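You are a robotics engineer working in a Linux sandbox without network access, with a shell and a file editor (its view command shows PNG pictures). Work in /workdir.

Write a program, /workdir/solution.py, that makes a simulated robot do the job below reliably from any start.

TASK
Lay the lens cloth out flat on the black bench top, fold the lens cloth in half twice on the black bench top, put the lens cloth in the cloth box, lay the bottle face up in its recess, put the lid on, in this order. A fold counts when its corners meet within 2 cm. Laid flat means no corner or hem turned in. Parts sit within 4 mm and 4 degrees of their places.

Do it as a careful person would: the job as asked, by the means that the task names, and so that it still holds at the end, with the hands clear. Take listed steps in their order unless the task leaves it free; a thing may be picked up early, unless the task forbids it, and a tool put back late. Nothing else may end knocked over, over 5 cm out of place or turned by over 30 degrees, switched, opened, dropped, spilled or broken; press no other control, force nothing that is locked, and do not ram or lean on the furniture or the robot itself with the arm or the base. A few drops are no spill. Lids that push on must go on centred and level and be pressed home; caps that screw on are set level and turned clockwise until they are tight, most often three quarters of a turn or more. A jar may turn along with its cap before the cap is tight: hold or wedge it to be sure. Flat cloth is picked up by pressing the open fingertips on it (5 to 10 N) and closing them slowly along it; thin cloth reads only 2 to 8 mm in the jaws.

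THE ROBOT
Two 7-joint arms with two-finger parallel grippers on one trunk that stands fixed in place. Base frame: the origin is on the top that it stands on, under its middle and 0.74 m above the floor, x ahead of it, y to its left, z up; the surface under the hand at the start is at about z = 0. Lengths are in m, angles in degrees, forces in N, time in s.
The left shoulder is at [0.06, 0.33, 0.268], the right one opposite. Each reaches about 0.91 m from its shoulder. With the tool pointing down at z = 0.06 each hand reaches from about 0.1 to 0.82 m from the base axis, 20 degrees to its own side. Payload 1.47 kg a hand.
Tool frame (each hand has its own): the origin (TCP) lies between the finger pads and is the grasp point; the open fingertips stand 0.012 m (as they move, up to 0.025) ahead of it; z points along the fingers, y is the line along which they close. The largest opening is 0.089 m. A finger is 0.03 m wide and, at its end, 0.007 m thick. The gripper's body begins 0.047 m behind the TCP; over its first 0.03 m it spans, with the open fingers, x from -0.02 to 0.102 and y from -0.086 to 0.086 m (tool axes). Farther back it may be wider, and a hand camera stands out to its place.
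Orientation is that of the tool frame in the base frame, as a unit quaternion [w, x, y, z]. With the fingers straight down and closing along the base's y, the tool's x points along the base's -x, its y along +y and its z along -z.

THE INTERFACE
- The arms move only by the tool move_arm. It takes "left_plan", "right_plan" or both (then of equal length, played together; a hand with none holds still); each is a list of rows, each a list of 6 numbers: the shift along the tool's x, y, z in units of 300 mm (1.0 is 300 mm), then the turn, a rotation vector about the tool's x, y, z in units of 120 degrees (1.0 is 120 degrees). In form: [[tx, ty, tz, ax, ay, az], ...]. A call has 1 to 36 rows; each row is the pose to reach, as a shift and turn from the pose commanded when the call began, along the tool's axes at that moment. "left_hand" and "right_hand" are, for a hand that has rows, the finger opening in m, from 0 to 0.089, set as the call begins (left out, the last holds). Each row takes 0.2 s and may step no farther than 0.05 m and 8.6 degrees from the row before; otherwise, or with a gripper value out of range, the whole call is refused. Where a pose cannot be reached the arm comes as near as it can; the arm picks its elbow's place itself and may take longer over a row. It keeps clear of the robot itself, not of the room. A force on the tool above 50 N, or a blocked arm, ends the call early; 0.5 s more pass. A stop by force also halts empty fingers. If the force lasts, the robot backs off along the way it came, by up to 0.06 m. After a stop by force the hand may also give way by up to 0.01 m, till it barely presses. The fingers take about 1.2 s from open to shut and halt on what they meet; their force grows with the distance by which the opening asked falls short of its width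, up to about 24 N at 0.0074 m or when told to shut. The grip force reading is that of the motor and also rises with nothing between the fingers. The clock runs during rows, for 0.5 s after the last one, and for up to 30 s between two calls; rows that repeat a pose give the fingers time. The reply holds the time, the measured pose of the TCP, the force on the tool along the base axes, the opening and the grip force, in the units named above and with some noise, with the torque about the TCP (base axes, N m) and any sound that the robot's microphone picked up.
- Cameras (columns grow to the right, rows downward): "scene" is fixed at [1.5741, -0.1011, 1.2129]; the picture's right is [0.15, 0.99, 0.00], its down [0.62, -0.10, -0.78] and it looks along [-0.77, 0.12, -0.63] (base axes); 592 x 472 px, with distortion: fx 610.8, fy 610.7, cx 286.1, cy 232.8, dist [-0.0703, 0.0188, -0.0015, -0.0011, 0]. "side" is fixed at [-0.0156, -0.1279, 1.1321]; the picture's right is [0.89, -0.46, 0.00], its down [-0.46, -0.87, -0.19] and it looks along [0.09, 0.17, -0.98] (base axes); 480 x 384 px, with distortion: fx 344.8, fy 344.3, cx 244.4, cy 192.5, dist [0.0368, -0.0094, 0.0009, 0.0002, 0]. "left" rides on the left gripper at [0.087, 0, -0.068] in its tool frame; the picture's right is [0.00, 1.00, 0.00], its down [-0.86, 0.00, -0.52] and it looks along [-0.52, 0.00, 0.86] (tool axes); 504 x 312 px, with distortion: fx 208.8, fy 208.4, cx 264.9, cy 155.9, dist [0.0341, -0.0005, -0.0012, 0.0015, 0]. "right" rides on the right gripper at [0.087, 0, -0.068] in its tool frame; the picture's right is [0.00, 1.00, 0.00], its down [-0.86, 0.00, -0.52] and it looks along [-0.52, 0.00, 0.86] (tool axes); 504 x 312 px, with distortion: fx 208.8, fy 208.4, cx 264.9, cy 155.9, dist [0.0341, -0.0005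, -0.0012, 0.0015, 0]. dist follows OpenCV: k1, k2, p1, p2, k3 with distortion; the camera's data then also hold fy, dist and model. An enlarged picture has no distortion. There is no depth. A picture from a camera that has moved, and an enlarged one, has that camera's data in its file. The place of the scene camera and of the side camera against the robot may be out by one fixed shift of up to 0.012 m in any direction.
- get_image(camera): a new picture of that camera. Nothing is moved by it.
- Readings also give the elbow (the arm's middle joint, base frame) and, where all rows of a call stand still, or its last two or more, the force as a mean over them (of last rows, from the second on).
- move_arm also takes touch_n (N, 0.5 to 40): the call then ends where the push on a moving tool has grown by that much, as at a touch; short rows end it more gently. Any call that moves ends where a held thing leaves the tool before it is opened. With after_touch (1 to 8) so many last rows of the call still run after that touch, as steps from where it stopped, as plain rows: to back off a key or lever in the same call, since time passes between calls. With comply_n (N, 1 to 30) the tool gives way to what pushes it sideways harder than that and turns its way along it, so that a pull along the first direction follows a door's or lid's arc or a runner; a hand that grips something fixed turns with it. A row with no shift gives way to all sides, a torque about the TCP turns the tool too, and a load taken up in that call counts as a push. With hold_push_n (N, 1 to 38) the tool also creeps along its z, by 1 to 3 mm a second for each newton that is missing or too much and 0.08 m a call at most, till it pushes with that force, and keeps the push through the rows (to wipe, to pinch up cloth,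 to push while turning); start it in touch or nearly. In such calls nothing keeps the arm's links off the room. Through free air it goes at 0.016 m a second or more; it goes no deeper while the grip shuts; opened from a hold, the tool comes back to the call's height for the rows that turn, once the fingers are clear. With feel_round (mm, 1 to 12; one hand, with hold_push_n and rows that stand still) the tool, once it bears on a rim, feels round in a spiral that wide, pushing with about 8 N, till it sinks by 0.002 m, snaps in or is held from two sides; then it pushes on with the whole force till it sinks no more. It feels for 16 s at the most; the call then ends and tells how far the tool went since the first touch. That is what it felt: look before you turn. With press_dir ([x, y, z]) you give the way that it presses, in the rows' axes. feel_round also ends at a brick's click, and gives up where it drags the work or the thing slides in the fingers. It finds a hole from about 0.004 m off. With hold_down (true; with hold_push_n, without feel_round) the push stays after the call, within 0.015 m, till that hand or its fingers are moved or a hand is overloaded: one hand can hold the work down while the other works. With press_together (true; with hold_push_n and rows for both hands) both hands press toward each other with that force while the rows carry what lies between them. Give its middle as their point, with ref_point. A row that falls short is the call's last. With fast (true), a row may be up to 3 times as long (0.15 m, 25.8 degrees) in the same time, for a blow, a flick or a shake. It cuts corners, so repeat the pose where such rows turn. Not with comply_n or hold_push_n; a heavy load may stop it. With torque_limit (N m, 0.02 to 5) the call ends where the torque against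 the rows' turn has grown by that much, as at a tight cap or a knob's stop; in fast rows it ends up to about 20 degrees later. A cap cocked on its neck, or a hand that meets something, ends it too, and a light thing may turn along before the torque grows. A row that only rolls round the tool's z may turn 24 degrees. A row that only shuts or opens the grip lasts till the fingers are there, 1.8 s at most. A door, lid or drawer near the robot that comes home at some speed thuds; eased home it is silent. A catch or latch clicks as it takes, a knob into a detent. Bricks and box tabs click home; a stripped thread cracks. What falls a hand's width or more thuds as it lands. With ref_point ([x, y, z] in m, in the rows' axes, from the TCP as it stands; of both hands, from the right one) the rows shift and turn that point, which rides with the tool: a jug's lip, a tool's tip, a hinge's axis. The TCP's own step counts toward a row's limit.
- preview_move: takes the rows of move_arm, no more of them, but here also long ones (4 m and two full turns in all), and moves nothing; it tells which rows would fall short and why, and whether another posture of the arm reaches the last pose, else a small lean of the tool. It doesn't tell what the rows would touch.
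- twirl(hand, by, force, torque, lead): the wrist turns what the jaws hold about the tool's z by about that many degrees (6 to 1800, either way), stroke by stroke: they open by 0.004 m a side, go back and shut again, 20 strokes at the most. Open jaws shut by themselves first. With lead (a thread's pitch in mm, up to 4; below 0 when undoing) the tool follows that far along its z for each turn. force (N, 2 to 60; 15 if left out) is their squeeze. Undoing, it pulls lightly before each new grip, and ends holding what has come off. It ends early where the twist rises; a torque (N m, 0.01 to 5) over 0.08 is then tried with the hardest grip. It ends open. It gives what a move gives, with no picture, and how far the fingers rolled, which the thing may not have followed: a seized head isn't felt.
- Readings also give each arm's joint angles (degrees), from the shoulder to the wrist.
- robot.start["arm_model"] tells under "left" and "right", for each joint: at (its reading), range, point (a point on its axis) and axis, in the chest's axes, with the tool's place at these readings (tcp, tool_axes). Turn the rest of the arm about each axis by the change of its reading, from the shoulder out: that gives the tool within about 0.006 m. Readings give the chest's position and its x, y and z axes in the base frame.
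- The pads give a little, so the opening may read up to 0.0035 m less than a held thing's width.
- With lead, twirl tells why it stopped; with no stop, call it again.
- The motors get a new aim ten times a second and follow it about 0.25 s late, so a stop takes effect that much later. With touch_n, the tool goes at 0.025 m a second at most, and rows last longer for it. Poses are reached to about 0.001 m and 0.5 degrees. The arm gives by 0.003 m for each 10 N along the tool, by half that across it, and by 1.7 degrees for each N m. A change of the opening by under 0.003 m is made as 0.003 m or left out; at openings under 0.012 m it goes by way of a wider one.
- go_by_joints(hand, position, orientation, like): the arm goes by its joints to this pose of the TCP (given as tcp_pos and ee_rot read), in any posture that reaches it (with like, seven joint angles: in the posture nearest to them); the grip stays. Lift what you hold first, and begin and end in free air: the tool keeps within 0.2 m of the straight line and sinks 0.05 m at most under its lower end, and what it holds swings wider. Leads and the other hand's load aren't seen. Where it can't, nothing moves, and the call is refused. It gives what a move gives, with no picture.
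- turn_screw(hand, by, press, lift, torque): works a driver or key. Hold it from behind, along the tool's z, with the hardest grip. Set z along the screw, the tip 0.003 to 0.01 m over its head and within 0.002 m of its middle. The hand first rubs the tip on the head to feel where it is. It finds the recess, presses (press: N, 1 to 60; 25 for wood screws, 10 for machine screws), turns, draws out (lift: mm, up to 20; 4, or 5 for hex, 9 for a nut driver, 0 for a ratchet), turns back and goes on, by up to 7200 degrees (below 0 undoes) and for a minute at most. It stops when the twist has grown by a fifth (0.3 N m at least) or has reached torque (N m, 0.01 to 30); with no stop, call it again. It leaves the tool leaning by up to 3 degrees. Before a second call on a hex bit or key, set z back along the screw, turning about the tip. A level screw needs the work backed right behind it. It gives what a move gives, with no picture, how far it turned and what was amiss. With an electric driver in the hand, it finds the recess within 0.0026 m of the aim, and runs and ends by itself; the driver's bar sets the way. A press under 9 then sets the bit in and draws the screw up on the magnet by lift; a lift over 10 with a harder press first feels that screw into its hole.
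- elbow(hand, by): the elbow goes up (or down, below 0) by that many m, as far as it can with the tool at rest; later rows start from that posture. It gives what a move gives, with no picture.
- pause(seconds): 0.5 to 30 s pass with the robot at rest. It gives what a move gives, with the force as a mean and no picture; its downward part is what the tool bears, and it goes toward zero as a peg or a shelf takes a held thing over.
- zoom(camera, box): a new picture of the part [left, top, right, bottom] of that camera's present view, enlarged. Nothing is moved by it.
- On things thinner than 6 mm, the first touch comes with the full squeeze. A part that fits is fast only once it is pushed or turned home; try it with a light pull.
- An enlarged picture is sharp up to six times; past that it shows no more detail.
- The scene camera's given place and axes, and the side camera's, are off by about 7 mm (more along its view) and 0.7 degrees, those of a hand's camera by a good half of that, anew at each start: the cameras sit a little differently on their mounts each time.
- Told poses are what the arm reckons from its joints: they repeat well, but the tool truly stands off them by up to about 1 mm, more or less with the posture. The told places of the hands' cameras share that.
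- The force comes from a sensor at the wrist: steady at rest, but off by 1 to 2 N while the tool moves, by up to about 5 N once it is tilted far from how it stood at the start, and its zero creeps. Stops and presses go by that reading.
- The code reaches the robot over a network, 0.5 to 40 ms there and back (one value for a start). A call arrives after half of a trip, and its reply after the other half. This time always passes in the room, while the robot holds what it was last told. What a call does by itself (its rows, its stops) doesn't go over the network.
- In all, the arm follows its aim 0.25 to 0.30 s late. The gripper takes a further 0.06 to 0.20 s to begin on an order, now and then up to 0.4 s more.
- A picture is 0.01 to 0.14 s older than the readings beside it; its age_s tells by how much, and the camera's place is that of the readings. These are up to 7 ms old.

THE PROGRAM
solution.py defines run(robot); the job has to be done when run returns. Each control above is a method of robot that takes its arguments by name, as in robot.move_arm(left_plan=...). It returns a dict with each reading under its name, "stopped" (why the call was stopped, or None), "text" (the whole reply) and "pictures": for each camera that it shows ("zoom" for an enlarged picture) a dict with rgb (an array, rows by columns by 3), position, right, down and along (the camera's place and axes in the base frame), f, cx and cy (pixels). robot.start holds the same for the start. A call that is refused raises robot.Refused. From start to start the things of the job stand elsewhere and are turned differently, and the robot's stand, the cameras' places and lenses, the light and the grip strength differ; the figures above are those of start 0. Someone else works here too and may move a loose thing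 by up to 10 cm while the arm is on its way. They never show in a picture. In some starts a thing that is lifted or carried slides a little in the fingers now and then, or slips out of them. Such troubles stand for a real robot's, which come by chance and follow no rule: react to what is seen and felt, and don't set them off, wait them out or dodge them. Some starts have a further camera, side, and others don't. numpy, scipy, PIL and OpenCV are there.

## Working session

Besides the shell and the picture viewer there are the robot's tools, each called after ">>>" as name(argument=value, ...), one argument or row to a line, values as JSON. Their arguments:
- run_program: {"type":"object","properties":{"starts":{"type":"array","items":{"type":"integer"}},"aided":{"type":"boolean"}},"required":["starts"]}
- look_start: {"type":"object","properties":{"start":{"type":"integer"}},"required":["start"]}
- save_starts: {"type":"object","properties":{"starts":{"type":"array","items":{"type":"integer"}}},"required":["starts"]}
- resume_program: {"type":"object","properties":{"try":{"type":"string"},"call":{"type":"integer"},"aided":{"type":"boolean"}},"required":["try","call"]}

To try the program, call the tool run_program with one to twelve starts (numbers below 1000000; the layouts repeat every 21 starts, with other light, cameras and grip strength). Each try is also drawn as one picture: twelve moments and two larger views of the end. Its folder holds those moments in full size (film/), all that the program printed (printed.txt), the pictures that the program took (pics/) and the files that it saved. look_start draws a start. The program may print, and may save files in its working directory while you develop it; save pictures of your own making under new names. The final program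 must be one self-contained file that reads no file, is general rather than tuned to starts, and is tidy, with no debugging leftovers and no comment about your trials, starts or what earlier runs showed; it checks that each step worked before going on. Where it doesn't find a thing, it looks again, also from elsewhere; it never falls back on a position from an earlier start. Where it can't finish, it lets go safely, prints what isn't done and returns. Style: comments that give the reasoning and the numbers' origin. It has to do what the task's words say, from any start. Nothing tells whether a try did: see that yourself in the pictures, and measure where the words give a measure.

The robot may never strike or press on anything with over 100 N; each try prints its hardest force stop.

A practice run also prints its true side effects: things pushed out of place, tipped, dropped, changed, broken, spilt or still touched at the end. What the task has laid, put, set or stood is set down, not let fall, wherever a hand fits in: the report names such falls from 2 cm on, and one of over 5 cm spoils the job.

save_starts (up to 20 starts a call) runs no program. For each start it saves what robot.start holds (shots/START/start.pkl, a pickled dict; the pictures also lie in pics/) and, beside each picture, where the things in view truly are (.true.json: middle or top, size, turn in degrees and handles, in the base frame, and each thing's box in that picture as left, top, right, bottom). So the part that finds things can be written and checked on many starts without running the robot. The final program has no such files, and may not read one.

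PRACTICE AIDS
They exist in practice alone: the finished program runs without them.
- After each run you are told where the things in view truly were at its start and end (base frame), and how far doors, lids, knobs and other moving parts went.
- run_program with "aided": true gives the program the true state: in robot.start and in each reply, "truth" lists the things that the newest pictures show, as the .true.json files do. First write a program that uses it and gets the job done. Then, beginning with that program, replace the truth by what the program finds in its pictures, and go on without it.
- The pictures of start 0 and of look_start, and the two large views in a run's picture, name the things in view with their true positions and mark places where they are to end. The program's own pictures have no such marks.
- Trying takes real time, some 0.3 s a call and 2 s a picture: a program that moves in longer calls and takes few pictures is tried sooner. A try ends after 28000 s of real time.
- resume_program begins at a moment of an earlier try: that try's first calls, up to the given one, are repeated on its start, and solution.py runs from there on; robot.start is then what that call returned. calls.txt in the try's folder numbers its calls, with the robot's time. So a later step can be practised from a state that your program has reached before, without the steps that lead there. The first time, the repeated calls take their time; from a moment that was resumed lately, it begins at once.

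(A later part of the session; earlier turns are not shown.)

```bash
cd /workdir && cat src/10_geometry.py src/20_arm.py
```

```text
import copy
from collections import Counter, namedtuple
from contextlib import contextmanager, suppress
from itertools import islice, permutations, product

import cv2
import numpy as np
from scipy.ndimage import gaussian_filter1d, minimum_filter1d
from scipy.optimize import least_squares
from scipy.spatial.transform import Rotation as Rot

HANDS = ("left", "right")
SIDE = {"left": 1, "right": -1}
TIPS_DOWN = 0.026  # how far the ends of the shut fingers stand ahead of the TCP


class Trouble(Exception):
    """A step did not go as meant; the caller looks again and starts it anew."""


class Barred(Trouble):
    """An arm cannot go that way; it has touched nothing."""


class Slip(Trouble):
    """A held thing has left the fingers."""


class Unsafe(Exception):
    """Going on might do harm."""


# ----------------------------------------------------------------- geometry
def unit(v):
    v = np.asarray(v, float)
    return v / max(np.linalg.norm(v), 1e-12)


def dist(a, b):
    return float(np.linalg.norm(np.subtract(a, b)))


def towards(deg):
    return np.array([np.cos(np.radians(deg)), np.sin(np.radians(deg))])


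def bearing(v):
    return float(np.degrees(np.arctan2(v[1], v[0])))


def wrap(deg, period=360):
    return (deg + period / 2) % period - period / 2


def left_of(v):
    return np.array([-v[1], v[0]])


def other(hand):
    return "left" if hand == "right" else "right"


def pose(xy, z, yaw=0.0, lean=(0.0, 0.0)):
    """A hand pose [x, y, z, yaw, lean x, lean y]. The fingers point down, the camera
    (tool +x) stands out towards yaw, and the wrist leans by |lean| degrees along lean.
    Unlike quaternions these numbers can be blended without crossing the wrist's stop."""
    return np.array([xy[0], xy[1], z, yaw, lean[0], lean[1]], float)


def tilts(leans):
    """The rotation that makes an upright hand lean so; for one lean or an array of them."""
    return Rot.from_rotvec(leans @ np.array([[0, 1, 0], [-1, 0, 0]]), degrees=True)


def rotation(q):
    return tilts(q[4:]) * Rot.from_euler("xz", [180, q[3]], degrees=True)


def pose_of(position, rot):
    up = -rot.apply([0, 0, 1])
    lean = unit(up[:2]) * np.degrees(np.arctan2(np.hypot(up[0], up[1]), up[2]))
    upright = tilts(-lean) * rot
    return np.r_[position, bearing(upright.apply([1, 0, 0])), lean]


def tip_pose(xy, z, yaw, lean=(0.0, 0.0)):
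    """The pose that puts the ends of the shut fingers there."""
    q = pose(xy, z, yaw, lean)
    q[:3] -= rotation(q).apply([0, 0, TIPS_DOWN])
    return q


def raised(q, z):
    return np.r_[q[:2], z, q[3:]]


def shifted(q, by):
    return np.r_[q[:2] + by, q[2:]]


def moved(q, old, new):
    """The pose q, taken along with a thing from one frame (x, y, yaw) to another."""
    turn = new[2] - old[2]
    spin = np.c_[towards(turn), towards(turn + 90)]
    return np.r_[new[:2] + spin @ (q[:2] - old[:2]), q[2], q[3] + turn, spin @ q[4:]]


def outside(points, frame, length, width, rounding=0.0):
    """How far points lie outside a rectangle with that frame (x, y, yaw); below 0 inside."""
    local = np.abs((points - frame[:2]) @ np.c_[towards(frame[2]), towards(frame[2] + 90)])
    over = local - np.array([length, width]) / 2 + rounding
    return np.linalg.norm(np.maximum(over, 0), axis=1) + np.minimum(over.max(axis=1), 0) - rounding


def corners_of(frame, length, width):
    along, across = towards(frame[2]) * length / 2, towards(frame[2] + 90) * width / 2
    return frame[:2] + np.array([along + across, -along + across, -along - across, along - across])


def apart(frame, size, other_frame, other_size):
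    """How far the edge of one rectangle stays outside another."""
    ring = corners_of(frame, *size[:2])
    edge = np.vstack([np.linspace(ring[i - 1], ring[i], 15) for i in range(4)])
    return outside(edge, other_frame, *other_size[:2]).min()


# --------------------------------------------------------------------- arms
# The wall stands right behind the bench, whose back edge is at x = -0.18; the robot's
# pole stands on the origin.
WALL_X = -0.17
BENCH_FRONT = 0.515
POLE_RADIUS = 0.04
ARM_GAP = 0.012
COLUMN_BERTH = 0.2  # nearer to the other arm's column a hand gets caught under its shoulder
# The hand as balls (x, y, z, radius in the tool frame): fingers, linkage, body, wrist, camera.
HAND_BALLS = np.array([[0, 0, 0, .03], [0, .04, -.063, .035], [0, -.04, -.063, .035],
                       [0, 0, -.10, .058], [0, 0, -.17, .048], [0, 0, -.247, .052],
                       [.087, 0, -.068, .028]])
CAMERA = np.array([0.087, 0, -0.068])  # the hand camera in the tool frame, and its right, down, along
CAMERA_AXES = np.array([[0, 1, 0], [-0.857, 0, -0.516], [-0.516, 0, 0.857]])
# How far the upper arm may lean back, in degrees. The first that clears the wall is used.
BACK_LIMITS = (28, 20, 40, 12, 4)
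LEANS = np.array([(x, y) for x in range(-42, 43, 3) for y in range(-42, 43, 3) if np.hypot(x, y) <= 42], float)
PARK = {h: pose((0.42, 0.45 * SIDE[h]), 0.26) for h in HANDS}


def touch_height(q, opening):
    """The TCP's height at which the lowest corner of a fingertip meets the bench."""
    corners = [[x, y * (opening / 2 + 0.005), 0.026] for x in (-0.012, 0.012) for y in (-1, 1)]
    return -rotation(q).apply(corners)[:, 2].min()


def awkwardness(lean, yaw):
    """How much a lean hinders a pinch. About the line of closing it matters little, since both
    fingertips stay at one height."""
    return np.hypot(lean @ towards(yaw), 4 * lean @ towards(yaw + 90))


def gap_between(a, b):
    """The least gap between two sets of balls."""
    return (np.linalg.norm(a[:, None, :3] - b[None, :, :3], axis=2) - a[:, None, 3] - b[None, :, 3]).min()


class Arm:
    """One arm's kinematics. The controller keeps the arms neither off the wall nor safely
    off each other, so every move is played through on this model first."""

    def __init__(self, hand, model, chest):
        self.hand = hand
        self.at = np.array(model["at"])
        self.limits = np.array(model["range"])
        self.points = np.array(model["point"]) + chest
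        self.axes = np.array([unit(a) for a in model["axis"]])
        self.tcp = np.array(model["tcp"]) + chest
        self.tool = np.array(model["tool_axes"]).T
        self.shoulder = self.points[0]
        self.upper = dist(self.points[3], self.points[1])
        self.fore = dist(self.points[4], self.points[3])
        self.hand_length = (self.tcp - self.points[5]) @ self.tool[:, 2]
        self.wrist_offset = dist(self.tcp - self.hand_length * self.tool[:, 2], self.points[5])
        # the elbow joint sits beside the upper arm's axis, by this angle
        self.elbow_skew = np.degrees(np.arctan2(dist(self.points[3], self.points[2]),
                                                dist(self.points[2], self.points[1])))

    def forward(self, joints):
        turns = Rot.from_rotvec(self.axes * np.radians(joints - self.at)[:, None]).as_matrix()
        rot, shift, points, axes = np.eye(3), np.zeros(3), [], []
        for point, axis, turn in zip(self.points, self.axes, turns):
            points.append(rot @ point + shift)
            axes.append(rot @ axis)
            shift = shift + rot @ (point - turn @ point)
            rot = rot @ turn
        return rot @ self.tcp + shift, rot @ self.tool, np.array(points), np.array(axes)

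    def follow(self, joints, q):
        """The joints after a short step to q: the controller takes the least joint motion."""
        goal = rotation(q).as_matrix()
        for _ in range(3):
            tcp, rot, points, axes = self.forward(joints)
            miss = np.r_[q[:3] - tcp, Rot.from_matrix(goal @ rot.T).as_rotvec()]
            jac = np.vstack([np.cross(axes, tcp - points).T, axes.T])
            joints = joints + np.degrees(jac.T @ np.linalg.solve(jac @ jac.T + 1e-5 * np.eye(6), miss))
        return joints

    def posture(self, q):
        """The joints for q with the elbow up and the wrist unwound."""
        joints = np.array([-SIDE[self.hand] * self.heading(q), -10, 0, 115, 0, 70, 0])
        tcp, rot = self.forward(joints)[:2]
        start, goal = pose_of(tcp, Rot.from_matrix(rot)), np.r_[q[:3], self.yaw_near(q, q[3]), q[4:]]
        start[3] = self.yaw_near(start, start[3])
        for t in np.linspace(0.2, 1, 5):
            joints = self.follow(joints, start + (goal - start) * t)
        return joints

    def balls(self, joints):
        """Column, upper arm, elbow housings, forearm and hand, as balls."""
        tcp, rot, points, axes = self.forward(joints)
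        top, elbow, wrist = points[2], points[3], points[4]
        arm = ([np.r_[self.shoulder - [0, 0, z], .07] for z in (0, .08, .16, .24)]
               + [np.r_[self.shoulder + (top - self.shoulder) * t, .06] for t in (.33, .67, 1)]
               + [np.r_[elbow + side * axes[3], .055] for side in (-.06, .06)]
               + [np.r_[elbow + (wrist - elbow) * t, .06] for t in (.2, .4, .6, .8, 1)])
        return np.vstack([arm, np.c_[tcp + HAND_BALLS[:, :3] @ rot.T, HAND_BALLS[:, 3]]])

    def room(self, joints):
        """The arm's gap to the wall and the pole, the hand's to the arm's own column, and the
        wrist's and the camera's to the bench."""
        balls = self.balls(joints)
        gaps = np.minimum(balls[:, 0] - WALL_X, np.hypot(balls[:, 0], balls[:, 1]) - POLE_RADIUS) - balls[:, 3]
        above = np.hypot(np.maximum(balls[-3:, 0] - BENCH_FRONT, 0), np.maximum(balls[-3:, 2], 0)) - balls[-3:, 3]
        return min(gaps.min(), gap_between(balls[:4], balls[-len(HAND_BALLS):]), above.min())

    def heading(self, xy):
        return bearing(np.asarray(xy)[:2] - self.shoulder[:2])

    def radius(self, xy):
        return dist(np.asarray(xy)[:2], self.shoulder[:2])

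    def yaw_near(self, xy, yaw, period=360):
        """The wrist is at mid-range with the camera pointing away from the shoulder."""
        return self.heading(xy) + wrap(yaw - self.heading(xy), period)

    def strain(self, tcp, leans, back_limit=BACK_LIMITS[0]):
        """How far the arm is from an easy posture with each of these leans (0: easy): it must
        be neither stretched, nor folded shut (the elbow's stop is at a span of 0.134), nor
        lean far back, unless it faces sideways, where the wall is not behind it."""
        up = tilts(leans).apply([0, 0, 1])
        flange = tcp + self.hand_length * up - self.shoulder
        out = flange * [1, 1, 0]
        across = out - np.sum(up * out, axis=1)[:, None] * up
        wrist = flange - self.wrist_offset * across / np.linalg.norm(across, axis=1)[:, None]
        span = np.linalg.norm(wrist, axis=1)
        ahead = np.sum(wrist * out, axis=1) / np.linalg.norm(out, axis=1)
        opening = np.arccos(np.clip((self.upper ** 2 + span ** 2 - self.fore ** 2) / (2 * self.upper * span), -1, 1))
        back = np.degrees(np.arctan2(wrist[:, 2], ahead) + opening) - 90 + self.elbow_skew
        back -= 0.5 * np.maximum(np.abs(np.degrees(np.arctan2(out[:, 1], out[:, 0]))) - 40, 0)
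        return (np.maximum(span - (self.upper + self.fore - 0.022), 0) + np.maximum(0.146 - span, 0)
                + np.maximum(back - back_limit, 0) * 0.005)

    def eased(self, q, back_limit=BACK_LIMITS[0]):
        """q with the least further lean, to or from the shoulder, that makes it an easy pose."""
        extra = np.array(sorted(np.arange(-50, 50.5, 0.5), key=abs))
        leans = q[4:] + extra[:, None] * towards(self.heading(q))
        return np.r_[q[:4], leans[np.argmin(self.strain(q[:3], leans, back_limit))]]


class Arms:
    """Checked motion of both arms."""

    def __init__(self, robot):
        self.robot = robot
        self.now = robot.start
        chest = np.array(robot.start["chest position"])
        self.arm = {h: Arm(h, robot.start["arm_model"][h], chest) for h in HANDS}
        self.things = {}  # {thing: frame} of what the hands must keep clear of
        self.shut = dict.fromkeys(HANDS, False)
        self.rehearsing = False
        self.knocks = 0

    def can(self, action, *args):
        """Whether all moves of that action are free. It is played on the model alone."""
        before = self.now, self.rehearsing
        self.rehearsing = True
        try:
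            action(*args)
            return True
        except Trouble:
            return False
        finally:
            self.now, self.rehearsing = before

    @contextmanager
    def working_on(self, *things):
        """Lets the hands come close to these things."""
        frames = {thing: self.things.pop(thing) for thing in things}
        try:
            yield frames
        finally:
            self.things.update(frames)

    def _imagine(self, joints):
        self.now = dict(self.now)
        for h, angles in joints.items():
            tcp, rot = self.arm[h].forward(angles)[:2]
            self.now.update({h + "_tcp_pos": tcp, h + "_joint angles": angles,
                             h + "_ee_rot": np.roll(Rot.from_matrix(rot).as_quat(), 1)})

    def frame(self, hand):
        w, x, y, z = self.now[hand + "_ee_rot"]
        return np.array(self.now[hand + "_tcp_pos"]), Rot.from_quat([x, y, z, w])

    def at(self, hand):
        q = pose_of(*self.frame(hand))
        q[3] = self.arm[hand].yaw_near(q, q[3])
        return q

    def joints(self, hand):
        return np.array(self.now[hand + "_joint angles"], float)

    def opening(self, hand):
        return self.now[hand + "_gripper_width"]

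    def _rows(self, ways, step, turn, back_limit):
        """Poses, one per row, along the straight ways of one or both hands, in step."""
        fine = {h: [self.at(h)] for h in ways}
        for leg in zip(*ways.values()):
            goals = {h: np.r_[q[:3], self.arm[h].yaw_near(q, q[3]), q[4:]] for h, q in zip(ways, leg)}
            starts = {h: fine[h][-1] for h in ways}
            count = max(max(dist(goals[h][:3], starts[h][:3]) / step, dist(goals[h][3:], starts[h][3:]) / turn)
                        for h in ways)
            count = max(1, int(np.ceil(count)))
            for h in ways:
                fine[h] += [starts[h] + (goals[h] - starts[h]) * (i + 1) / count for i in range(count)]
        if back_limit is None:
            return {h: fine[h][1:] for h in ways}
        fine = {h: fine[h][:1] + [self.arm[h].eased(q, back_limit) for q in fine[h][1:]] for h in ways}
        rows = {h: [] for h in ways}
        for i in range(1, len(next(iter(fine.values())))):
            parts = max(1, int(np.ceil(max(dist(fine[h][i][3:], fine[h][i - 1][3:]) for h in ways) / turn - 1e-6)))
            for h in ways:
                rows[h] += [fine[h][i - 1] + (fine[h][i] - fine[h][i - 1]) * (k + 1) / parts for k in range(parts)]
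        return rows

    def gap(self, joints):
        """The gap between the arms with these joints; an arm that is not named stays as it is."""
        return gap_between(*(self.arm[h].balls(joints[h] if h in joints else self.joints(h)) for h in HANDS))

    def room(self, hand, joints):
        """The arm's gap to all that stands about."""
        balls = self.arm[hand].balls(joints)[-len(HAND_BALLS):]
        gaps = [np.hypot(np.maximum(outside(balls[:, :2], frame, *thing.size[:2]), 0),
                         np.maximum(balls[:, 2] - thing.size[2], 0)) - balls[:, 3] for thing, frame in self.things.items()]
        return np.r_[(self.arm[hand].room(joints), *gaps)].min()

    def _objection(self, course):
        """What speaks against this course ({hand: joints} for each moment), or None. A move out
        of a tight place is fine as long as it makes nothing worse."""
        slack = 0 if self.rehearsing else 1  # a rehearsal is stricter, since the arms follow the model only roughly
        least_gap = min(ARM_GAP + 0.004 * (1 - slack), self.gap({}) - 0.002)
        least_room = {h: min(0.004 * (1 - slack), self.room(h, self.joints(h)) - 0.003) for h in HANDS}
        for joints in course:
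            for h, angles in joints.items():
                arm = self.arm[h]
                if (angles < arm.limits[:, 0] - 3 * slack).any() or (angles > arm.limits[:, 1] + 3 * slack).any():
                    return f"the {h} arm cannot reach that way"
                if self.room(h, angles) < least_room[h]:
                    return f"the {h} arm has no room that way"
            if self.gap(joints) < least_gap:
                return "the arms would meet"
        return None

    def _course(self, rows):
        joints = {h: self.joints(h) for h in rows}
        for row in zip(*rows.values()):
            joints = {h: self.arm[h].follow(joints[h], q) for h, q in zip(rows, row)}
            yield joints

    def _halt(self, reason):
        """An unasked stop is a mishap; several mean that the room is not as it is thought to be."""
        self.knocks += 1
        raise (Trouble if self.knocks < 4 else Unsafe)(reason)

    def _play(self, rows, options, patience=2):
        plans = {}
        for h in rows:
            origin, rot = self.frame(h)
            plans[h + "_plan"] = [[*(rot.inv().apply(q[:3] - origin) / 0.3),
                                   *((rot.inv() * rotation(q)).as_rotvec(degrees=True) / 120)] for q in rows[h]]
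        try:
            self.now = self.robot.move_arm(**plans, **options)
        except self.robot.Refused as refusal:
            raise Barred(str(refusal)) from None
        stopped = self.now["stopped"]
        if stopped and "held thing" in stopped:
            if self.shut["left" if "left hand" in stopped else "right"] or not patience:
                raise Slip(stopped)
            # Open fingers that spring back from the bench are taken for a loss: the move goes on.
            misses = [np.abs(np.array(rows[h]) - self.at(h)) @ [1, 1, 1, .005, .005, .005] for h in rows]
            return self._play({h: r[np.argmin(sum(misses)):] for h, r in rows.items()}, options, patience - 1)
        if stopped and "as much as was asked" not in stopped:
            self._halt(stopped)
        if not stopped and "out of reach" in self.now["text"]:
            for h in rows:
                if dist(self.at(h)[:3], rows[h][-1][:3]) > 0.008:
                    raise Barred(f"the {h} hand fell short of its goal")
        return bool(stopped)

    def move(self, ways, grip=None, step=0.045, fast=False, exact=False, rest=0, **options):
        """Moves the hands through their waypoints ({hand: pose or list of poses}).
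        exact: no lean is added to spare the arm. rest: so many further rows stand still at the
        end. Returns whether a touch that was asked for ended the move."""
        ways = {h: np.atleast_2d(way) for h, way in ways.items()}
        # a row may step 0.05 m and 8.6 degrees, a fast row three times that
        step, turn = (0.10, 20) if fast else (step, 7.5)
        for back_limit in (None,) if exact else BACK_LIMITS:
            rows = self._rows(ways, step, turn, back_limit)
            course = list(self._course(rows))
            objection = self._objection(course)
            if objection is None:
                break
        else:
            raise Barred(objection)
        if self.rehearsing:
            self._imagine(course[-1])
            return False
        rows = {h: r + r[-1:] * rest for h, r in rows.items()}
        if fast:
            options["fast"] = True
        if grip is not None:
            options.update({h + "_hand": grip for h in ways})
            self.shut.update(dict.fromkeys(ways, grip == 0))
        for first in range(0, len(next(iter(rows.values()))), 36):
            if self._play({h: r[first:first + 36] for h, r in rows.items()}, options):
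                return True
        return False

    def grip(self, hands, opening, **options):
        self.move({h: self.at(h) for h in hands}, grip=opening, exact=True, **options)

    def rise(self, hands, z, **options):
        if any(self.at(h)[2] < z - 0.003 for h in hands):
            self.move({h: raised(self.at(h), max(z, self.at(h)[2])) for h in hands}, **options)

    def hop(self, hand, q):
        """Takes a free hand to q by its joints. That swings it round its shoulder, and undoes the
        drift of elbow and wrist that straight moves bring. If the direct way is barred, it goes by
        way of a pose farther out."""
        self.rise([hand], 0.10, fast=True)
        arm, goal = self.arm[hand], self.arm[hand].posture(q)
        detours = [pose(arm.shoulder[:2] + 0.36 * towards(heading), z, heading)
                   for heading in sorted((-65, -35, 0, 35, 65), key=lambda h: abs(h - arm.heading(q))) for z in (0.16, 0.3)]
        objection, refusals = None, 0
        for way in [[]] + [[detour] for detour in detours]:
            stops = [self.joints(hand)] + [arm.posture(via) for via in way] + [goal]
            course = np.vstack([np.linspace(a, b, 2 + int(np.abs(b - a).max() / 8))[1:] for a, b in zip(stops, stops[1:])])
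            if min(arm.forward(joints)[0][2] for joints in course) < min(q[2], 0.10) - 0.015:
                continue
            objection = self._objection({hand: joints} for joints in course)
            if objection is None:
                objection = self._by_joints(hand, way + [q], stops[1:])
                if objection is None:
                    return
                refusals += 1
                if refusals == 2:
                    break
        raise Barred(objection or f"the {hand} hand would sweep the bench")

    def _by_joints(self, hand, way, postures):
        """Returns the controller's objection, if it has one."""
        if self.rehearsing:
            return self._imagine({hand: postures[-1]})
        for q, joints in zip(way, postures):
            x, y, z, w = rotation(q).as_quat()
            try:
                self.now = self.robot.go_by_joints(hand=hand, position=list(q[:3]), orientation=[w, x, y, z], like=list(joints))
            except self.robot.Refused as refusal:
                return str(refusal)
            if self.now["stopped"]:
                self._halt(self.now["stopped"])
        return None

    def elbow_up(self, hand):
        """Where the upper arm has drifted back towards the wall, brings it upright with the hand at rest.
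        That goes by the joints, in steps of 20 degrees, in which the hand strays by a few mm only."""
        arm, q, joints = self.arm[hand], self.at(hand), self.joints(hand)
        if joints[1] > -20 or abs(joints[2]) < 10:
            return
        if abs(joints[2]) > 80:
            raise Trouble(f"the {hand} elbow would go round the wrong way")
        stops = np.linspace(joints, arm.posture(q), 2 + int(abs(joints[2]) / 20))[1:]
        stops = [arm.follow(angles, q) for angles in stops]
        if self._objection({hand: angles} for angles in stops) is None and self._by_joints(hand, [q] * len(stops), stops):
            self.now = self.robot.elbow(hand=hand, by=0.1)  # the controller's own way, which does a part of it

    def park(self, *hands):
        for hand in hands:
            if dist(self.at(hand)[:3], PARK[hand][:3]) > 0.02:
                self.hop(hand, PARK[hand])

    def suits(self, hand, q, margin=0.008):
        """Whether that pose is easy for the arm and leaves it room."""
        arm = self.arm[hand]
        if arm.strain(q[:3], q[None, 4:])[0] > 0 or abs(wrap(q[3] - arm.heading(q))) > 150:
            return False
        if self.arm[other(hand)].radius(q) < COLUMN_BERTH:
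            return False
        joints = arm.posture(q)
        return self.room(hand, joints) > margin and self.gap({hand: joints}) > ARM_GAP + margin

    def _cheapest(self, hand, poses, costs):
        easy = np.flatnonzero(self.arm[hand].strain(poses[:, :3], poses[:, 4:]) == 0)
        for i in easy[np.argsort(costs[easy])][:300]:
            if self.suits(hand, poses[i]):
                return poses[i]
        raise Barred(f"the {hand} hand has no room at {np.round(poses[:, :2].mean(axis=0), 2)}")

    def grasp_pose(self, hand, xy, yaw):
        """The least awkward pose with the fingertips on the bench at xy."""
        poses = np.array([tip_pose(xy, -0.003, self.arm[hand].yaw_near(xy, yaw), lean) for lean in LEANS])
        return self._cheapest(hand, poses, awkwardness(LEANS, yaw))

    def view_pose(self, hand, xy, height, yaws):
        """A pose whose camera, at that height, looks steeply down at xy. The fingers fill the
        picture's lower part, so xy is put 9 degrees above its middle: 22 off the tool's axis."""
        poses, costs = [], []
        leans = LEANS[(LEANS % 6 == 0).all(axis=1)]
        for rank, yaw in enumerate(yaws):
            rots = tilts(leans) * rotation(pose(xy, 0, yaw))
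            rays = rots.apply([-np.sin(np.radians(22)), 0, np.cos(np.radians(22))])
            tcps = np.r_[xy, 0] + rays * height / rays[:, 2:] - rots.apply(CAMERA)
            slant = np.degrees(np.arccos(-rays[:, 2]))
            poses.append(np.c_[tcps, np.full(len(leans), yaw), leans][slant < 55])
            costs.append((slant + 0.7 * np.linalg.norm(leans, axis=1) + 4 * rank)[slant < 55])
        return self._cheapest(hand, np.vstack(poses), np.concatenate(costs))
```

```bash
cd /workdir && cat src/30_sight.py src/50_rigid.py
```

```text
# -------------------------------------------------------------------- sight
# The colour tests compare channels with each other, so they hold in any light.
def is_yellow(r, g, b):
    return (np.minimum(r, g) - b > 0.3 * np.maximum(r, g) + 6) & (g > 0.68 * r) & (g < 1.25 * r)


def is_blue(r, g, b):
    return (b - r > 0.24 * b + 5) & (b > 1.02 * g) & (g > r)


def is_green(r, g, b):
    return (g - r > 0.14 * g + 6) & (g > 1.03 * b)


class View:
    """An undistorted picture and the place it was taken from."""

    def __init__(self, picture, cast=1.0):
        self.rgb = cv2.GaussianBlur((picture["rgb"] / cast).astype(np.float32), (0, 0), 0.8)
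        self.position = np.array(picture["position"])
        self.axes = np.array([picture["right"], picture["down"], picture["along"]])
        self.f, self.middle = picture["f"], np.array([picture["cx"], picture["cy"]])
        # where a thing's outline is not its own: along the frame, and at the fingers
        self.blind = np.ones(self.rgb.shape[:2], np.uint8)
        self.blind[3:-3, 3:-3] = 0

    def remounted(self, error):
        """This view with the camera shifted and turned (m, rad, along its own axes)."""
        view = copy.copy(self)
        view.position = self.position + error[:3] @ self.axes
        view.axes = Rot.from_rotvec(error[3:]).as_matrix().T @ self.axes
        return view

    def pixels(self, points):
        rays = (np.asarray(points) - self.position) @ self.axes.T
        return self.middle + self.f * rays[..., :2] / np.maximum(rays[..., 2:], 1e-3)

    def on_plane(self, pixels, z):
        rays = np.c_[(pixels - self.middle) / self.f, np.ones(len(pixels))] @ self.axes
        return self.position[:2] + rays[:, :2] * (z - self.position[2]) / np.minimum(rays[:, 2:], -0.05)

    def colours(self, pixels):
        pixels = pixels.astype(np.float32)
        return cv2.remap(self.rgb, pixels[..., 0], pixels[..., 1], cv2.INTER_LINEAR, borderMode=cv2.BORDER_REPLICATE)

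    def sample(self, frame, along, across, z):
        """The colours, as (r, g, b), on a grid of points given in a thing's frame."""
        u, v = np.meshgrid(along, across, indexing="ij")
        xy = frame[:2] + u[..., None] * towards(frame[2]) + v[..., None] * towards(frame[2] + 90)
        return np.moveaxis(self.colours(self.pixels(np.dstack([xy, np.full(u.shape, z)]))), 2, 0)

    def patches(self, colour, z, least):
        """The patches of that colour with at least that area at the height z, largest first, as
        (area, outline in pixels, which of these pixels are truly the patch's edge)."""
        mask = colour(*np.moveaxis(self.rgb, 2, 0)).astype(np.uint8)
        found = []
        for contour in cv2.findContours(mask, cv2.RETR_EXTERNAL, cv2.CHAIN_APPROX_NONE)[0]:
            edge = contour[:, 0]
            area = cv2.contourArea(self.on_plane(edge, z).astype(np.float32))
            if area >= least and len(edge) >= 12:
                found.append((area, self._sharpened(edge), self.blind[edge[:, 1], edge[:, 0]] == 0))
        return sorted(found, key=lambda patch: -patch[0])

    def _sharpened(self, edge):
        """Moves each pixel of an outline across it, to where the colour changes fastest."""
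        normals = (np.roll(edge, -3, axis=0) - np.roll(edge, 3, axis=0))[:, ::-1] * [1, -1]
        normals = normals / np.maximum(np.linalg.norm(normals, axis=1, keepdims=True), 1)
        steps = np.arange(-3, 3.1, 0.5)
        profiles = self.colours(edge[:, None] + steps[:, None] * normals[:, None])
        weights = np.sum(np.diff(profiles, axis=1) ** 2, axis=2) ** 2 + 1e-6
        return edge + normals * (weights @ (steps[1:] - 0.25) / weights.sum(axis=1))[:, None]


Sight = namedtuple("Sight", "frame lift edge")
FEW_PIXELS = 70  # across a patch that is too small to be measured


class Thing:
    """A rigid thing. It is found by a coloured part that is an upright rectangular block.
    A frame is (x, y, yaw), with yaw along the length."""
    name = colour = length = width = bottom = top = None
    size = None      # length, width and height of the whole thing
    rounding = 0.0
    seat = (0.0, 0, 0.0)
    close_up = 0.35  # the camera's height for a measurement

    def misses(self, view, edge, frame, lift=0.0):
        """By how much the rays through these edge pixels miss the block's outline."""
        return np.min([outside(view.on_plane(edge, z + lift), frame, self.length, self.width, self.rounding)
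                       for z in np.linspace(self.bottom, self.top, 3)], axis=0)

    def _fit(self, view, edge, lift):
        """Fits x, y, yaw and lift; the lift shows in how large the block looks, if it fills enough pixels."""
        held = 0.04 if np.ptp(edge, axis=0).max() > FEW_PIXELS else 2.0
        middle, _, yaw = cv2.minAreaRect(view.on_plane(edge, self.top + lift).astype(np.float32))
        bounds = [-np.inf] * 3 + [-0.025], [np.inf] * 3 + [0.085]
        fits = []
        for turn in (0, 90):
            x = np.r_[middle, yaw + turn, lift]
            for scale in (0.05 * self.width, 0.015 * self.width):
                fit = least_squares(lambda x: np.r_[self.misses(view, edge, x[:3], x[3]), held * (x[3] - lift)], x,
                                    loss="cauchy", f_scale=scale, x_scale=[0.001, 0.001, 0.5, 0.002], bounds=bounds)
                x = fit.x
            fits.append(fit)
        return min(fits, key=lambda f: f.cost)

    def spot(self, view, lift=0.0):
        """A sight of the thing, or None if the view does not show it. It is expected to stand
        that much above the bench."""
        full = self.length * self.width
        for area, edge, true in view.patches(self.colour, self.top + lift, 0.35 * full):
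            # a block's outline is convex: dents in it come from glare, or from things in front
            hull = cv2.convexHull(edge.astype(np.float32))
            true = true & [cv2.pointPolygonTest(hull, tuple(pixel), True) < 3 for pixel in edge]
            if area < 2 * full and true.mean() > 0.3:
                edge = edge[true][::1 + true.sum() // 300]
                fit = self._fit(view, edge, lift)
                if np.mean(np.abs(fit.fun) < 0.04 * self.width + 0.002) > 0.65:
                    frame = self.recognise(view, fit.x[:3], fit.x[3])
                    if frame is not None:
                        return Sight(frame, fit.x[3], edge)
        return None

    def glimpse(self, view):
        """Where in a wide view the thing may be, as (frame, lift). A patch of its colour that is too
        small to be told is worth a closer look as well."""
        seen = self.spot(view)
        if seen is not None:
            return seen[:2]
        full = self.length * self.width
        for area, edge, _ in view.patches(self.colour, self.top, 0.25 * full):
            middle = view.on_plane(edge, self.top).mean(axis=0)
            if area < 2.5 * full and np.ptp(edge, axis=0).max() < FEW_PIXELS and WALL_X < middle[0] < BENCH_FRONT:
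                return np.r_[middle, 0], 0.0
        return None, 0.0

    def recognise(self, view, block, lift):
        """The thing's frame, given its block's, or None if that block is something else."""
        raise NotImplementedError


# The kit's sizes are as measured on it.
class Box(Thing):
    """Its yaw points from the bottle's end, which holds dark foam, to the cloth's end."""
    name, colour = "box", staticmethod(is_blue)
    length, width, bottom, top, rounding = 0.28, 0.21, 0.0, 0.05, 0.005
    size = (0.28, 0.21, 0.05)

    def recognise(self, view, block, lift):
        for frame in (block, block + [0, 0, 180]):
            r, g, b = view.sample(frame, np.linspace(-0.11, -0.08, 5), [-0.08, -0.07, 0.07, 0.08], 0.02)
            if np.mean(~is_blue(r, g, b) & ~is_yellow(r, g, b)) > 0.5:
                return np.r_[frame[:2], wrap(frame[2])]
        return None


class Lid(Thing):
    """A plate on a low lip, with a dark knob in its middle."""
    name, colour = "lid", staticmethod(is_blue)
    length, width, bottom, top = 0.284, 0.214, 0.008, 0.012
    size = (0.284, 0.214, 0.012)
    # It is held by the knob: that is so thick, the fingertips stay so high, and the hand may be so turned.
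    thickness, tips_at, turns = 0.034, 0.015, (0, 90, 180, 270)
    # Its seat: so far along the box, so turned against it, and so high (the box's height less the lip).
    seat = (0.0, 0, 0.042)
    seated_within = 0.002  # with one side of its lip on the box's rim it stands 4 mm high
    spare_in_box = 0.02
    slack = 0.035  # so far from the bench's middle, and 5 degrees askew for each cm of that, it can set out for the box

    def recognise(self, view, block, lift):
        knob = is_blue(*view.sample(block, [-0.004, 0.004], [-0.004, 0.004], 0.034 + lift))
        plate = is_blue(*view.sample(block, [-0.1, -0.08, 0.08, 0.1], [-0.07, 0.07], self.top + lift))
        return block if knob.mean() < 0.5 and plate.mean() > 0.7 else None


class Bottle(Thing):
    """Found by its green label. Its yaw points to the cap."""
    name, colour = "bottle", staticmethod(is_green)
    length, width, bottom, top = 0.050, 0.022, 0.028, 0.028
    size = (0.108, 0.034, 0.028)
    thickness, tips_at, turns = 0.034, 0.008, (0, 180)
    seat = (-0.100, 90, 0.004)
    seated_within = 0.004  # with one end on the foam it stands 7 mm high
    spare_in_box = 0.007   # the box's walls leave the fingers no more
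    slack = 0.08
    close_up = 0.24
    label_offset = 0.016  # from the label's middle to the bottle's

    def recognise(self, view, block, lift):
        z = self.top + lift
        rim = view.sample(block, [-0.031, 0.031], [-0.006, 0.006], z)
        if np.median(rim[0]) < 1.3 * view.sample(block, [-0.022, 0.022], [-0.009, 0.009], z)[0].mean():
            return None  # no white body round it

        def cap_ahead(frame):
            # The label reads towards the cap, and its lower line is the longer one. Also the
            # cap is darker than the bench.
            ends = np.r_[np.linspace(-0.02, -0.013, 8), np.linspace(0.013, 0.02, 8)]
            line = view.sample(frame, ends, np.linspace(-0.006, -0.002, 5), z)[0].mean()
            cap = view.sample(frame, np.linspace(0.048, 0.064, 5), np.linspace(-0.008, 0.008, 5), 0.02 + lift).mean()
            return np.log(line + 1) - 0.3 * np.log(cap + 1)

        frame = max((block, block + [0, 0, 180]), key=cap_ahead)
        return np.r_[frame[:2] + self.label_offset * towards(frame[2]), wrap(frame[2])]


BOX, LID, BOTTLE = Box(), Lid(), Bottle()
COMPARTMENT = 0.038  # how far along the box the middle of the cloth's compartment lies
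# Where the hands look when they search; each view shows some 0.3 m round its place.
SEARCH = {"left": [(0.3, 0.36), (0.3, 0.05), (0.25, 0.58), (0.15, 0.1)],
          "right": [(0.3, -0.36), (0.17, -0.13), (0.17, -0.54), (0.35, 0.0)]}


class Eyes:
    """Takes pictures with the hands' cameras and corrects for how these truly sit."""

    def __init__(self, arms):
        self.arms = arms
        self.lens = {h: arms.robot.get_image(camera=h)["pictures"][h] for h in HANDS}
        self.cast = {h: self._cast(self.lens[h]["rgb"]) for h in HANDS}
        self.error = {h: np.zeros(6) for h in HANDS}

    @staticmethod
    def _cast(rgb):
        """The camera's colour cast, from the bench top, which is the commonest dark grey."""
        pixels = rgb.reshape(-1, 3).astype(float)
        light = pixels.max(axis=1)
        grey = np.median(pixels[(light > 35) & (light < 130) & (np.ptp(pixels, axis=1) < 0.25 * light)], axis=0)
        return grey / grey.mean() * [1.015, 1, 0.985]  # the bench itself is slightly bluish

    def snap(self, hand, point=None, radius=None):
        """A picture, enlarged to the ball of that radius round the point if one is given."""
        lens = self.lens[hand]
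        size = np.array(lens["rgb"].shape[1::-1])
        tcp, rot = self.arms.frame(hand)
        box = np.r_[0, 0, size]
        if point is not None:
            ray = CAMERA_AXES @ (rot.inv().apply(point - tcp) - CAMERA)
            middle = np.clip([lens["cx"], lens["cy"]] + lens["f"] * ray[:2] / ray[2], 0, size)
            half = max(lens["f"] * radius / ray[2], 20)
            box = np.r_[np.maximum(middle - half, 0), np.minimum(middle + half, size)]
        picture = self.arms.robot.zoom(camera=hand, box=[int(v) for v in box])["pictures"]["zoom"]
        view = View(picture, self.cast[hand]).remounted(self.error[hand])
        gap = self.arms.opening(hand) / 2
        tip = 0.028 - 0.28 * gap  # the fingers draw back as they open
        for side in (-1, 1):
            corners = [[x, side * (gap + y), z] for x in (-0.019, 0.019)
                       for y, z in ((-0.004, tip), (0.012, tip), (-0.004, -0.04), (0.04, -0.04))]
            hull = cv2.convexHull(view.pixels(tcp + rot.apply(corners)).astype(np.int32))
            cv2.fillConvexPoly(view.blind, hull, 1)
        return view

    def look(self, hand, xy, height, radius, *yaws):
        """Brings the hand's camera over xy, with one of these yaws if any are given, and takes a picture."""
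        arms = self.arms
        yaws = yaws or arms.arm[hand].heading(xy) + np.array([0, -45, 45, -90, 90])

        def approach(higher):
            q = arms.view_pose(hand, xy, height + higher, yaws)
            if dist(arms.at(hand), q) > 0.01:
                arms.hop(hand, q)

        for higher in (0, 0.07, 0.14, 0.21):
            with suppress(Barred):  # the controller may object where the model does not
                if arms.can(approach, higher):
                    approach(higher)
                    break
        else:
            approach(0)
        if arms.opening(hand) < 0.085:
            arms.grip([hand], 0.089)
        return None if arms.rehearsing else self.snap(hand, np.r_[xy, 0], radius)

    def find(self, hand, thing, guess=None, lift=0.0):
        """A sight of the thing from close by. Where it is not at the guess, the hand looks over
        its part of the bench from several places."""
        for place in [None] + SEARCH[hand]:
            try:
                if place is not None:
                    guess, lift = thing.glimpse(self.look(hand, np.array(place), 0.42, 0.3))
                for _ in range(3 if guess is not None else 0):
                    # Turned sideways the hand can look straight down, so that the box does not show under its lid.
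                    yaws = self.arms.arm[hand].heading(guess) + np.array([-90, 90]) if lift > 0.03 else []
                    seen = thing.spot(self.look(hand, guess[:2], thing.close_up + lift, 0.55 * thing.length + 0.06, *yaws), lift)
                    if seen is None:
                        break
                    if dist(seen.frame[:2], guess[:2]) < 0.03:
                        return seen
                    guess, lift = seen[:2]
            except Trouble as trouble:
                print(f"looking for the {thing.name}: {trouble}")
        raise Trouble(f"the {thing.name} is not to be seen")

    def calibrate(self, hand, thing, frame):
        """Each camera sits some 4 mm and half a degree off its told place. A thing of known size,
        seen from three sides, shows by how much: only the true mount makes the views agree."""
        heading = np.clip(self.arms.arm[hand].heading(frame), -30, 30)
        self.error[hand] = np.zeros(6)
        sights = []
        for turn, height in ((-75, 0.35), (0, 0.30), (75, 0.35)):
            view = self.look(hand, frame[:2], height, 0.21, heading + turn)
            seen = thing.spot(view)
            if seen is None:
                raise Trouble(f"the {thing.name} was not seen from all sides")
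            sights.append((view, seen.edge))

        def misses(x):
            return np.concatenate([thing.misses(view.remounted(x[:6]), edge, x[6:]) for view, edge in sights])

        def costs(x, scale):
            # stray pixels saturate; all edges together count as 30 readings good to 0.5 mm
            edges = scale * np.arctan(misses(x) / scale)
            return np.r_[edges / 0.0005 * np.sqrt(30 / len(edges)), x[:3] / [0.004, 0.004, 0.008], x[3:6] / np.radians(0.4)]

        x = np.r_[np.zeros(6), frame]
        for scale in (0.015, 0.004, 0.001):
            x = least_squares(costs, x, args=(scale,), x_scale=[.001] * 3 + [.003] * 3 + [.001, .001, .5]).x
        if np.mean(np.abs(misses(x)) < 0.002) < 0.8:
            raise Trouble(f"the views of the {thing.name} disagree")
        self.error[hand] = x[:6]
        return x[6:]


# ------------------------------------------------------------- rigid things
Grip = namedtuple("Grip", "take held put")  # the poses for closing, for the thing upright in the fingers, and for its goal


class Porter:
    """Finds and carries the box's lid and the bottle."""

    def __init__(self, arms, eyes):
        self.arms, self.eyes = arms, eyes
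        self.things = arms.things

    def at_box(self, frame):
        return BOX in self.things and outside(frame[None, :2], self.things[BOX], *BOX.size[:2])[0] < 0.02

    def locate(self, thing, hand):
        """Measures where the thing now stands. If that hand does not find it, the other one searches."""
        guess = self.things.get(thing)
        lift = thing.seat[2] if guess is not None and self.at_box(guess) else 0.0
        for searcher in (hand, other(hand)):
            self.arms.park(other(searcher))
            try:
                seen = self.eyes.find(searcher, thing, guess, lift)
                self.things[thing] = seen.frame
                return seen
            except Trouble as trouble:
                print(f"{searcher} hand: {trouble}")
        raise Trouble(f"the {thing.name} was not found")

    def accounts_for(self, view):
        """Whether all that is blue or green in the working area belongs to a thing at its known place.
        Left of the box lie other people's things."""
        low, high = (WALL_X + 0.01, self.things[BOX][1] - 0.95), (BENCH_FRONT - 0.01, self.things[BOX][1] + 0.22)
        for _, edge, _ in view.patches(is_blue, LID.top, 0.002) + view.patches(is_green, BOTTLE.top, 0.0006):
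            away = np.min([outside(view.on_plane(edge, z), frame, *thing.size[:2])
                           for thing, frame in self.things.items() for z in (0, thing.size[2])], axis=0)
            inside = ((view.on_plane(edge, 0) > low) & (view.on_plane(edge, 0) < high)).all(axis=1)
            if inside.mean() > 0.6 and np.mean(inside & (away > 0.025)) > 0.15:
                return False
        return True

    def grips(self, hand, thing, seen, goals, floor):
        """Ways to take the thing and put it down at a goal, either way round, the best first. The hand
        leans as little as will do, and about the line of closing, so that the pads stay flat on the thing;
        leaning away from the camera lets that see what is held. Only in a tight place does it close
        rolled or turned askew; the thing then falls into line with the pads as they meet it."""
        arm = self.arms.arm[hand]

        def roomy(q, margin=0.008):
            return self.arms.suits(hand, q, margin) and self.arms.suits(hand, raised(q, q[2] + 0.025), margin)

        def cost(grip):
            lean = grip.held[4:] @ towards(grip.held[3])
            return round(max(-lean, 3 * lean)), 2 * abs(grip.put[3] - grip.held[3]) + abs(grip.held[3] - arm.heading(grip.held))

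        rough = thing is BOTTLE and floor == 0 and not self.at_box(seen.frame)
        liberties = product((0, 6, -6, 12, -12, 18, -18), (0, 18, -18, 35, -35)) if rough else [(0, 0)]
        for roll, askew in sorted(liberties, key=lambda degrees: 2.5 * abs(degrees[0]) + abs(degrees[1])):
            frame, holds = seen.frame + [0, 0, askew], []
            for lean, turn in product(range(-42, 34, 3), thing.turns):
                yaw = arm.yaw_near(frame, frame[2] + turn)
                held = pose(frame[:2], 0, yaw, lean * towards(yaw))
                held[2] = touch_height(held, thing.thickness) + thing.tips_at + seen.lift
                take = held + np.r_[0, 0, 0, 0, roll * towards(yaw + 90)]
                holds += [(take, held)] * int(roomy(take))
            for goal in goals if rough and roll == askew == 0 else goals[:12]:
                grips = []
                for (take, held), flip in product(holds, (0, 180)):
                    put = raised(moved(held, frame, goal + [0, 0, flip]), held[2] - seen.lift + floor)
                    grips.append(Grip(take, held, np.r_[put[:3], arm.yaw_near(put, put[3]), put[4:]]))
                # the elbow drifts on the way to the box, which takes a further 8 mm of room
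                free = (grip for grip in sorted(grips, key=cost) if roomy(grip.put, 0.016 if floor else 0.008))
                yield from islice(free, 1 if roll or askew else 8)

    def holds(self, hand, thing):
        return self.arms.rehearsing or abs(self.arms.opening(hand) - thing.thickness) < 0.004

    def pick_up(self, hand, thing, q, spare):
        """Closes the fingers on the thing, coming down with that much to spare between them."""
        arms = self.arms
        arms.hop(hand, arms.arm[hand].eased(raised(q, max(0.12, q[2] + 0.05))))
        arms.move({hand: raised(q, q[2] + 0.045)}, grip=thing.thickness + spare, rest=4)
        if arms.move({hand: [raised(q, q[2] + 0.025), q]}, touch_n=6):
            raise Trouble(f"the fingers met something above the {thing.name}")
        arms.grip([hand], 0.0)
        if not self.holds(hand, thing):
            raise Slip(f"the {thing.name} is not in the fingers")

    def swing(self, hand, thing, goal):
        """Takes the held thing to the goal pose, at that pose's height. Beside the arm's column it goes
        round that, and it is turned mostly where it is the farthest from it."""
        arm = self.arms.arm[hand]
        pivot = np.r_[arm.shoulder[:2], 0]

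        def to_front(q):
            excess = arm.heading(q) - np.clip(arm.heading(q), -45, 45)
            return [moved(q, pivot, pivot - [0, 0, turn]) for turn in np.linspace(0, excess, 1 + int(abs(excess) / 10 + 0.99))]

        out, back = to_front(raised(self.arms.at(hand), goal[2])), to_front(goal)[::-1]
        first, last = out[-1], back[0]
        turn = arm.yaw_near(last, last[3]) - first[3]
        across = []
        for t in np.linspace(0, 1, 3 + int(abs(turn) / 12))[1:-1]:
            share = t ** 2 if arm.radius(last) > arm.radius(first) else 1 - (1 - t) ** 2
            across.append(moved(first, np.r_[first[:2], 0], np.r_[first[:2] + t * (last - first)[:2], turn * share]))
        for leg in (out, across + back) if len(out) > 1 else (out + across + back,):
            self.arms.move({hand: leg}, step=0.03, exact=thing is LID)
            self.arms.elbow_up(hand)
        if not self.holds(hand, thing):
            raise Slip(f"the {thing.name} has slipped")

    def lower(self, hand, q):
        """Lowers the held thing until it stands. Returns how far above q that is."""
        self.arms.move({hand: raised(q, q[2] + 0.02)}, exact=True, step=0.02)
        self.arms.move({hand: raised(q, q[2] - 0.006)}, exact=True, touch_n=5)
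        return self.arms.at(hand)[2] - q[2]

    def seat(self, hand, thing, q):
        """Lowers the thing into its seat, which has some 3 mm of play. If it comes to stand high,
        on a rim, the hand tries 4 mm to each side, and stays where it got the lowest."""
        heights = {}
        for along, across in sorted(product((0, 0.004, -0.004), repeat=2), key=lambda step: np.hypot(*step)):
            offset = tuple(along * towards(q[3]) + across * towards(q[3] + 90))
            heights[offset] = self.lower(hand, shifted(q, offset))
            print("high", round(heights[offset], 4))
            if heights[offset] < thing.seated_within:
                return
            self.arms.rise([hand], q[2] + 0.02, exact=True)
        self.lower(hand, shifted(q, min(heights, key=heights.get)))

    def release(self, hand, thing, spare):
        self.arms.grip([hand], thing.thickness + spare)
        self.arms.move({hand: raised(self.arms.at(hand), self.arms.at(hand)[2] + 0.02)})
        self.arms.rise([hand], 0.135)

    def _transfer(self, hand, thing, grip, from_box, to_box, height):
        arms = self.arms
        self.pick_up(hand, thing, grip.take, thing.spare_in_box if from_box else 0.03)
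        self.swing(hand, thing, raised(grip.put, height))
        if to_box:
            self.seat(hand, thing, grip.put)
        else:
            self.lower(hand, grip.put)
        if to_box and thing is LID:
            arms.grip([hand], 0.0, rest=4, hold_push_n=15, press_dir=list(arms.frame(hand)[1].inv().apply([0, 0, -1])))
        self.release(hand, thing, thing.spare_in_box if to_box else 0.012)

    def carry(self, hand, thing, seen, goals):
        """Takes the thing to the first of the goals for which all moves are free. Returns whether there was one."""
        arms = self.arms
        arms.park(other(hand))
        from_box, to_box = self.at_box(seen.frame), self.at_box(goals[0])
        seen = seen._replace(lift=seen.lift if from_box or seen.lift > 0.004 else 0.0)
        with arms.working_on(thing, *[BOX] * int(from_box or to_box)) as frames:
            # A thing that tips or slides in the fingers would catch the box's rim, so it is carried as high as may be.
            for grip, lift in ((grip, lift) for grip in islice(self.grips(hand, thing, seen, goals, thing.seat[2] * to_box), 150)
                               for lift in ((BOX.top + 0.045, BOX.top + 0.025) if from_box or to_box else (0.045,))):
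                height = grip.held[2] + max(lift - seen.lift, 0.015)
                if arms.can(self._transfer, hand, thing, grip, from_box, to_box, height):
                    try:
                        self._transfer(hand, thing, grip, from_box, to_box, height)
                    except Barred:
                        if self.holds(hand, thing) and arms.now[hand + "_grip_force"] > 5:  # back to where it came from
                            arms.rise([hand], height, exact=True)
                            self.swing(hand, thing, raised(grip.held, height))
                            self.lower(hand, grip.held)
                        raise
                    finally:
                        frames[thing] = np.r_[arms.at(hand)[:2], seen.frame[2] + arms.at(hand)[3] - grip.held[3]]
                        self._empty(hand, thing)
                    return True
        return False

    def _empty(self, hand, thing):
        """After a mishap: sets down what the hand still holds, right where it is, and clears the hand away."""
        arms = self.arms
        if arms.now[hand + "_grip_force"] > 5:
            if self.holds(hand, thing):
                arms.move({hand: raised(arms.at(hand), TIPS_DOWN)}, touch_n=5)
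            self.release(hand, thing, thing.spare_in_box)
        arms.rise([hand], 0.135)

    def shift(self, thing, goals, will_do):
        """Puts the thing on the bench at one of the goals, unless the place where it stands will do."""
        for _ in range(10):
            try:
                seen = self.locate(thing, self._nearer_hand(thing))
                if seen.lift < 0.004 and will_do(seen.frame):
                    return
                hand = self._nearer_hand(thing)
                if not any(self.carry(h, thing, seen, goals) for h in (hand, other(hand))):
                    break
            except Trouble as trouble:
                print(f"moving the {thing.name}: {trouble}")
        raise Trouble(f"the {thing.name} could not be moved")

    def _nearer_hand(self, thing):
        return "left" if self.things[thing][1] > 0 or self.at_box(self.things[thing]) else "right"

    def install(self, thing, middle):
        """Puts the thing on its seat at the box. Only the left hand reaches that from every start, so the
        thing first goes to the middle of the bench; there it also gets its turn."""
        along, turn, floor = thing.seat

        def seat():
            box = self.locate(BOX, "left").frame
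            return np.r_[box[:2] + along * towards(box[2]), box[2] + turn]

        def handy(frame):
            return apart(frame, thing.size, self.things[BOX], BOX.size) > 0.02 and any(
                dist(frame[:2], spot[:2]) < slack and abs(wrap(frame[2] - spot[2], 180)) < 500 * slack for spot in spots)

        slack = thing.slack
        for _ in range(12):
            try:
                spots = self._free_spots(thing, np.r_[middle, self.things[BOX][2] + turn])
                self.shift(thing, spots, handy)
                goal = seat()
                if not self.carry("left", thing, self.locate(thing, "left"), [goal]):
                    slack = 0.02
                    raise Trouble("the way to the box is not free")
                seen = self.locate(thing, "left")
                if thing is BOTTLE:  # the box may have been moved meanwhile; under the lid, the height tells
                    goal = seat()
                print("seated", seen.frame - goal, seen.lift - floor)
                if -0.006 < seen.lift - floor < thing.seated_within and dist(seen.frame[:2], goal[:2]) < 0.012:
                    return
                print(f"the {thing.name} is not in its seat")
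            except Trouble as trouble:
                print(f"placing the {thing.name}: {trouble}")
        raise Trouble(f"the {thing.name} would not go into its seat")

    def _free_spots(self, thing, wanted):
        spots = [wanted + [x, y, 0] for y in (0, -0.04, 0.04, -0.1, 0.1) for x in (0, -0.04)]
        return [spot for spot in spots if all(apart(spot, thing.size, frame, t.size) > 0.03
                                              for t, frame in self.things.items() if t is not thing)] or [wanted]
```

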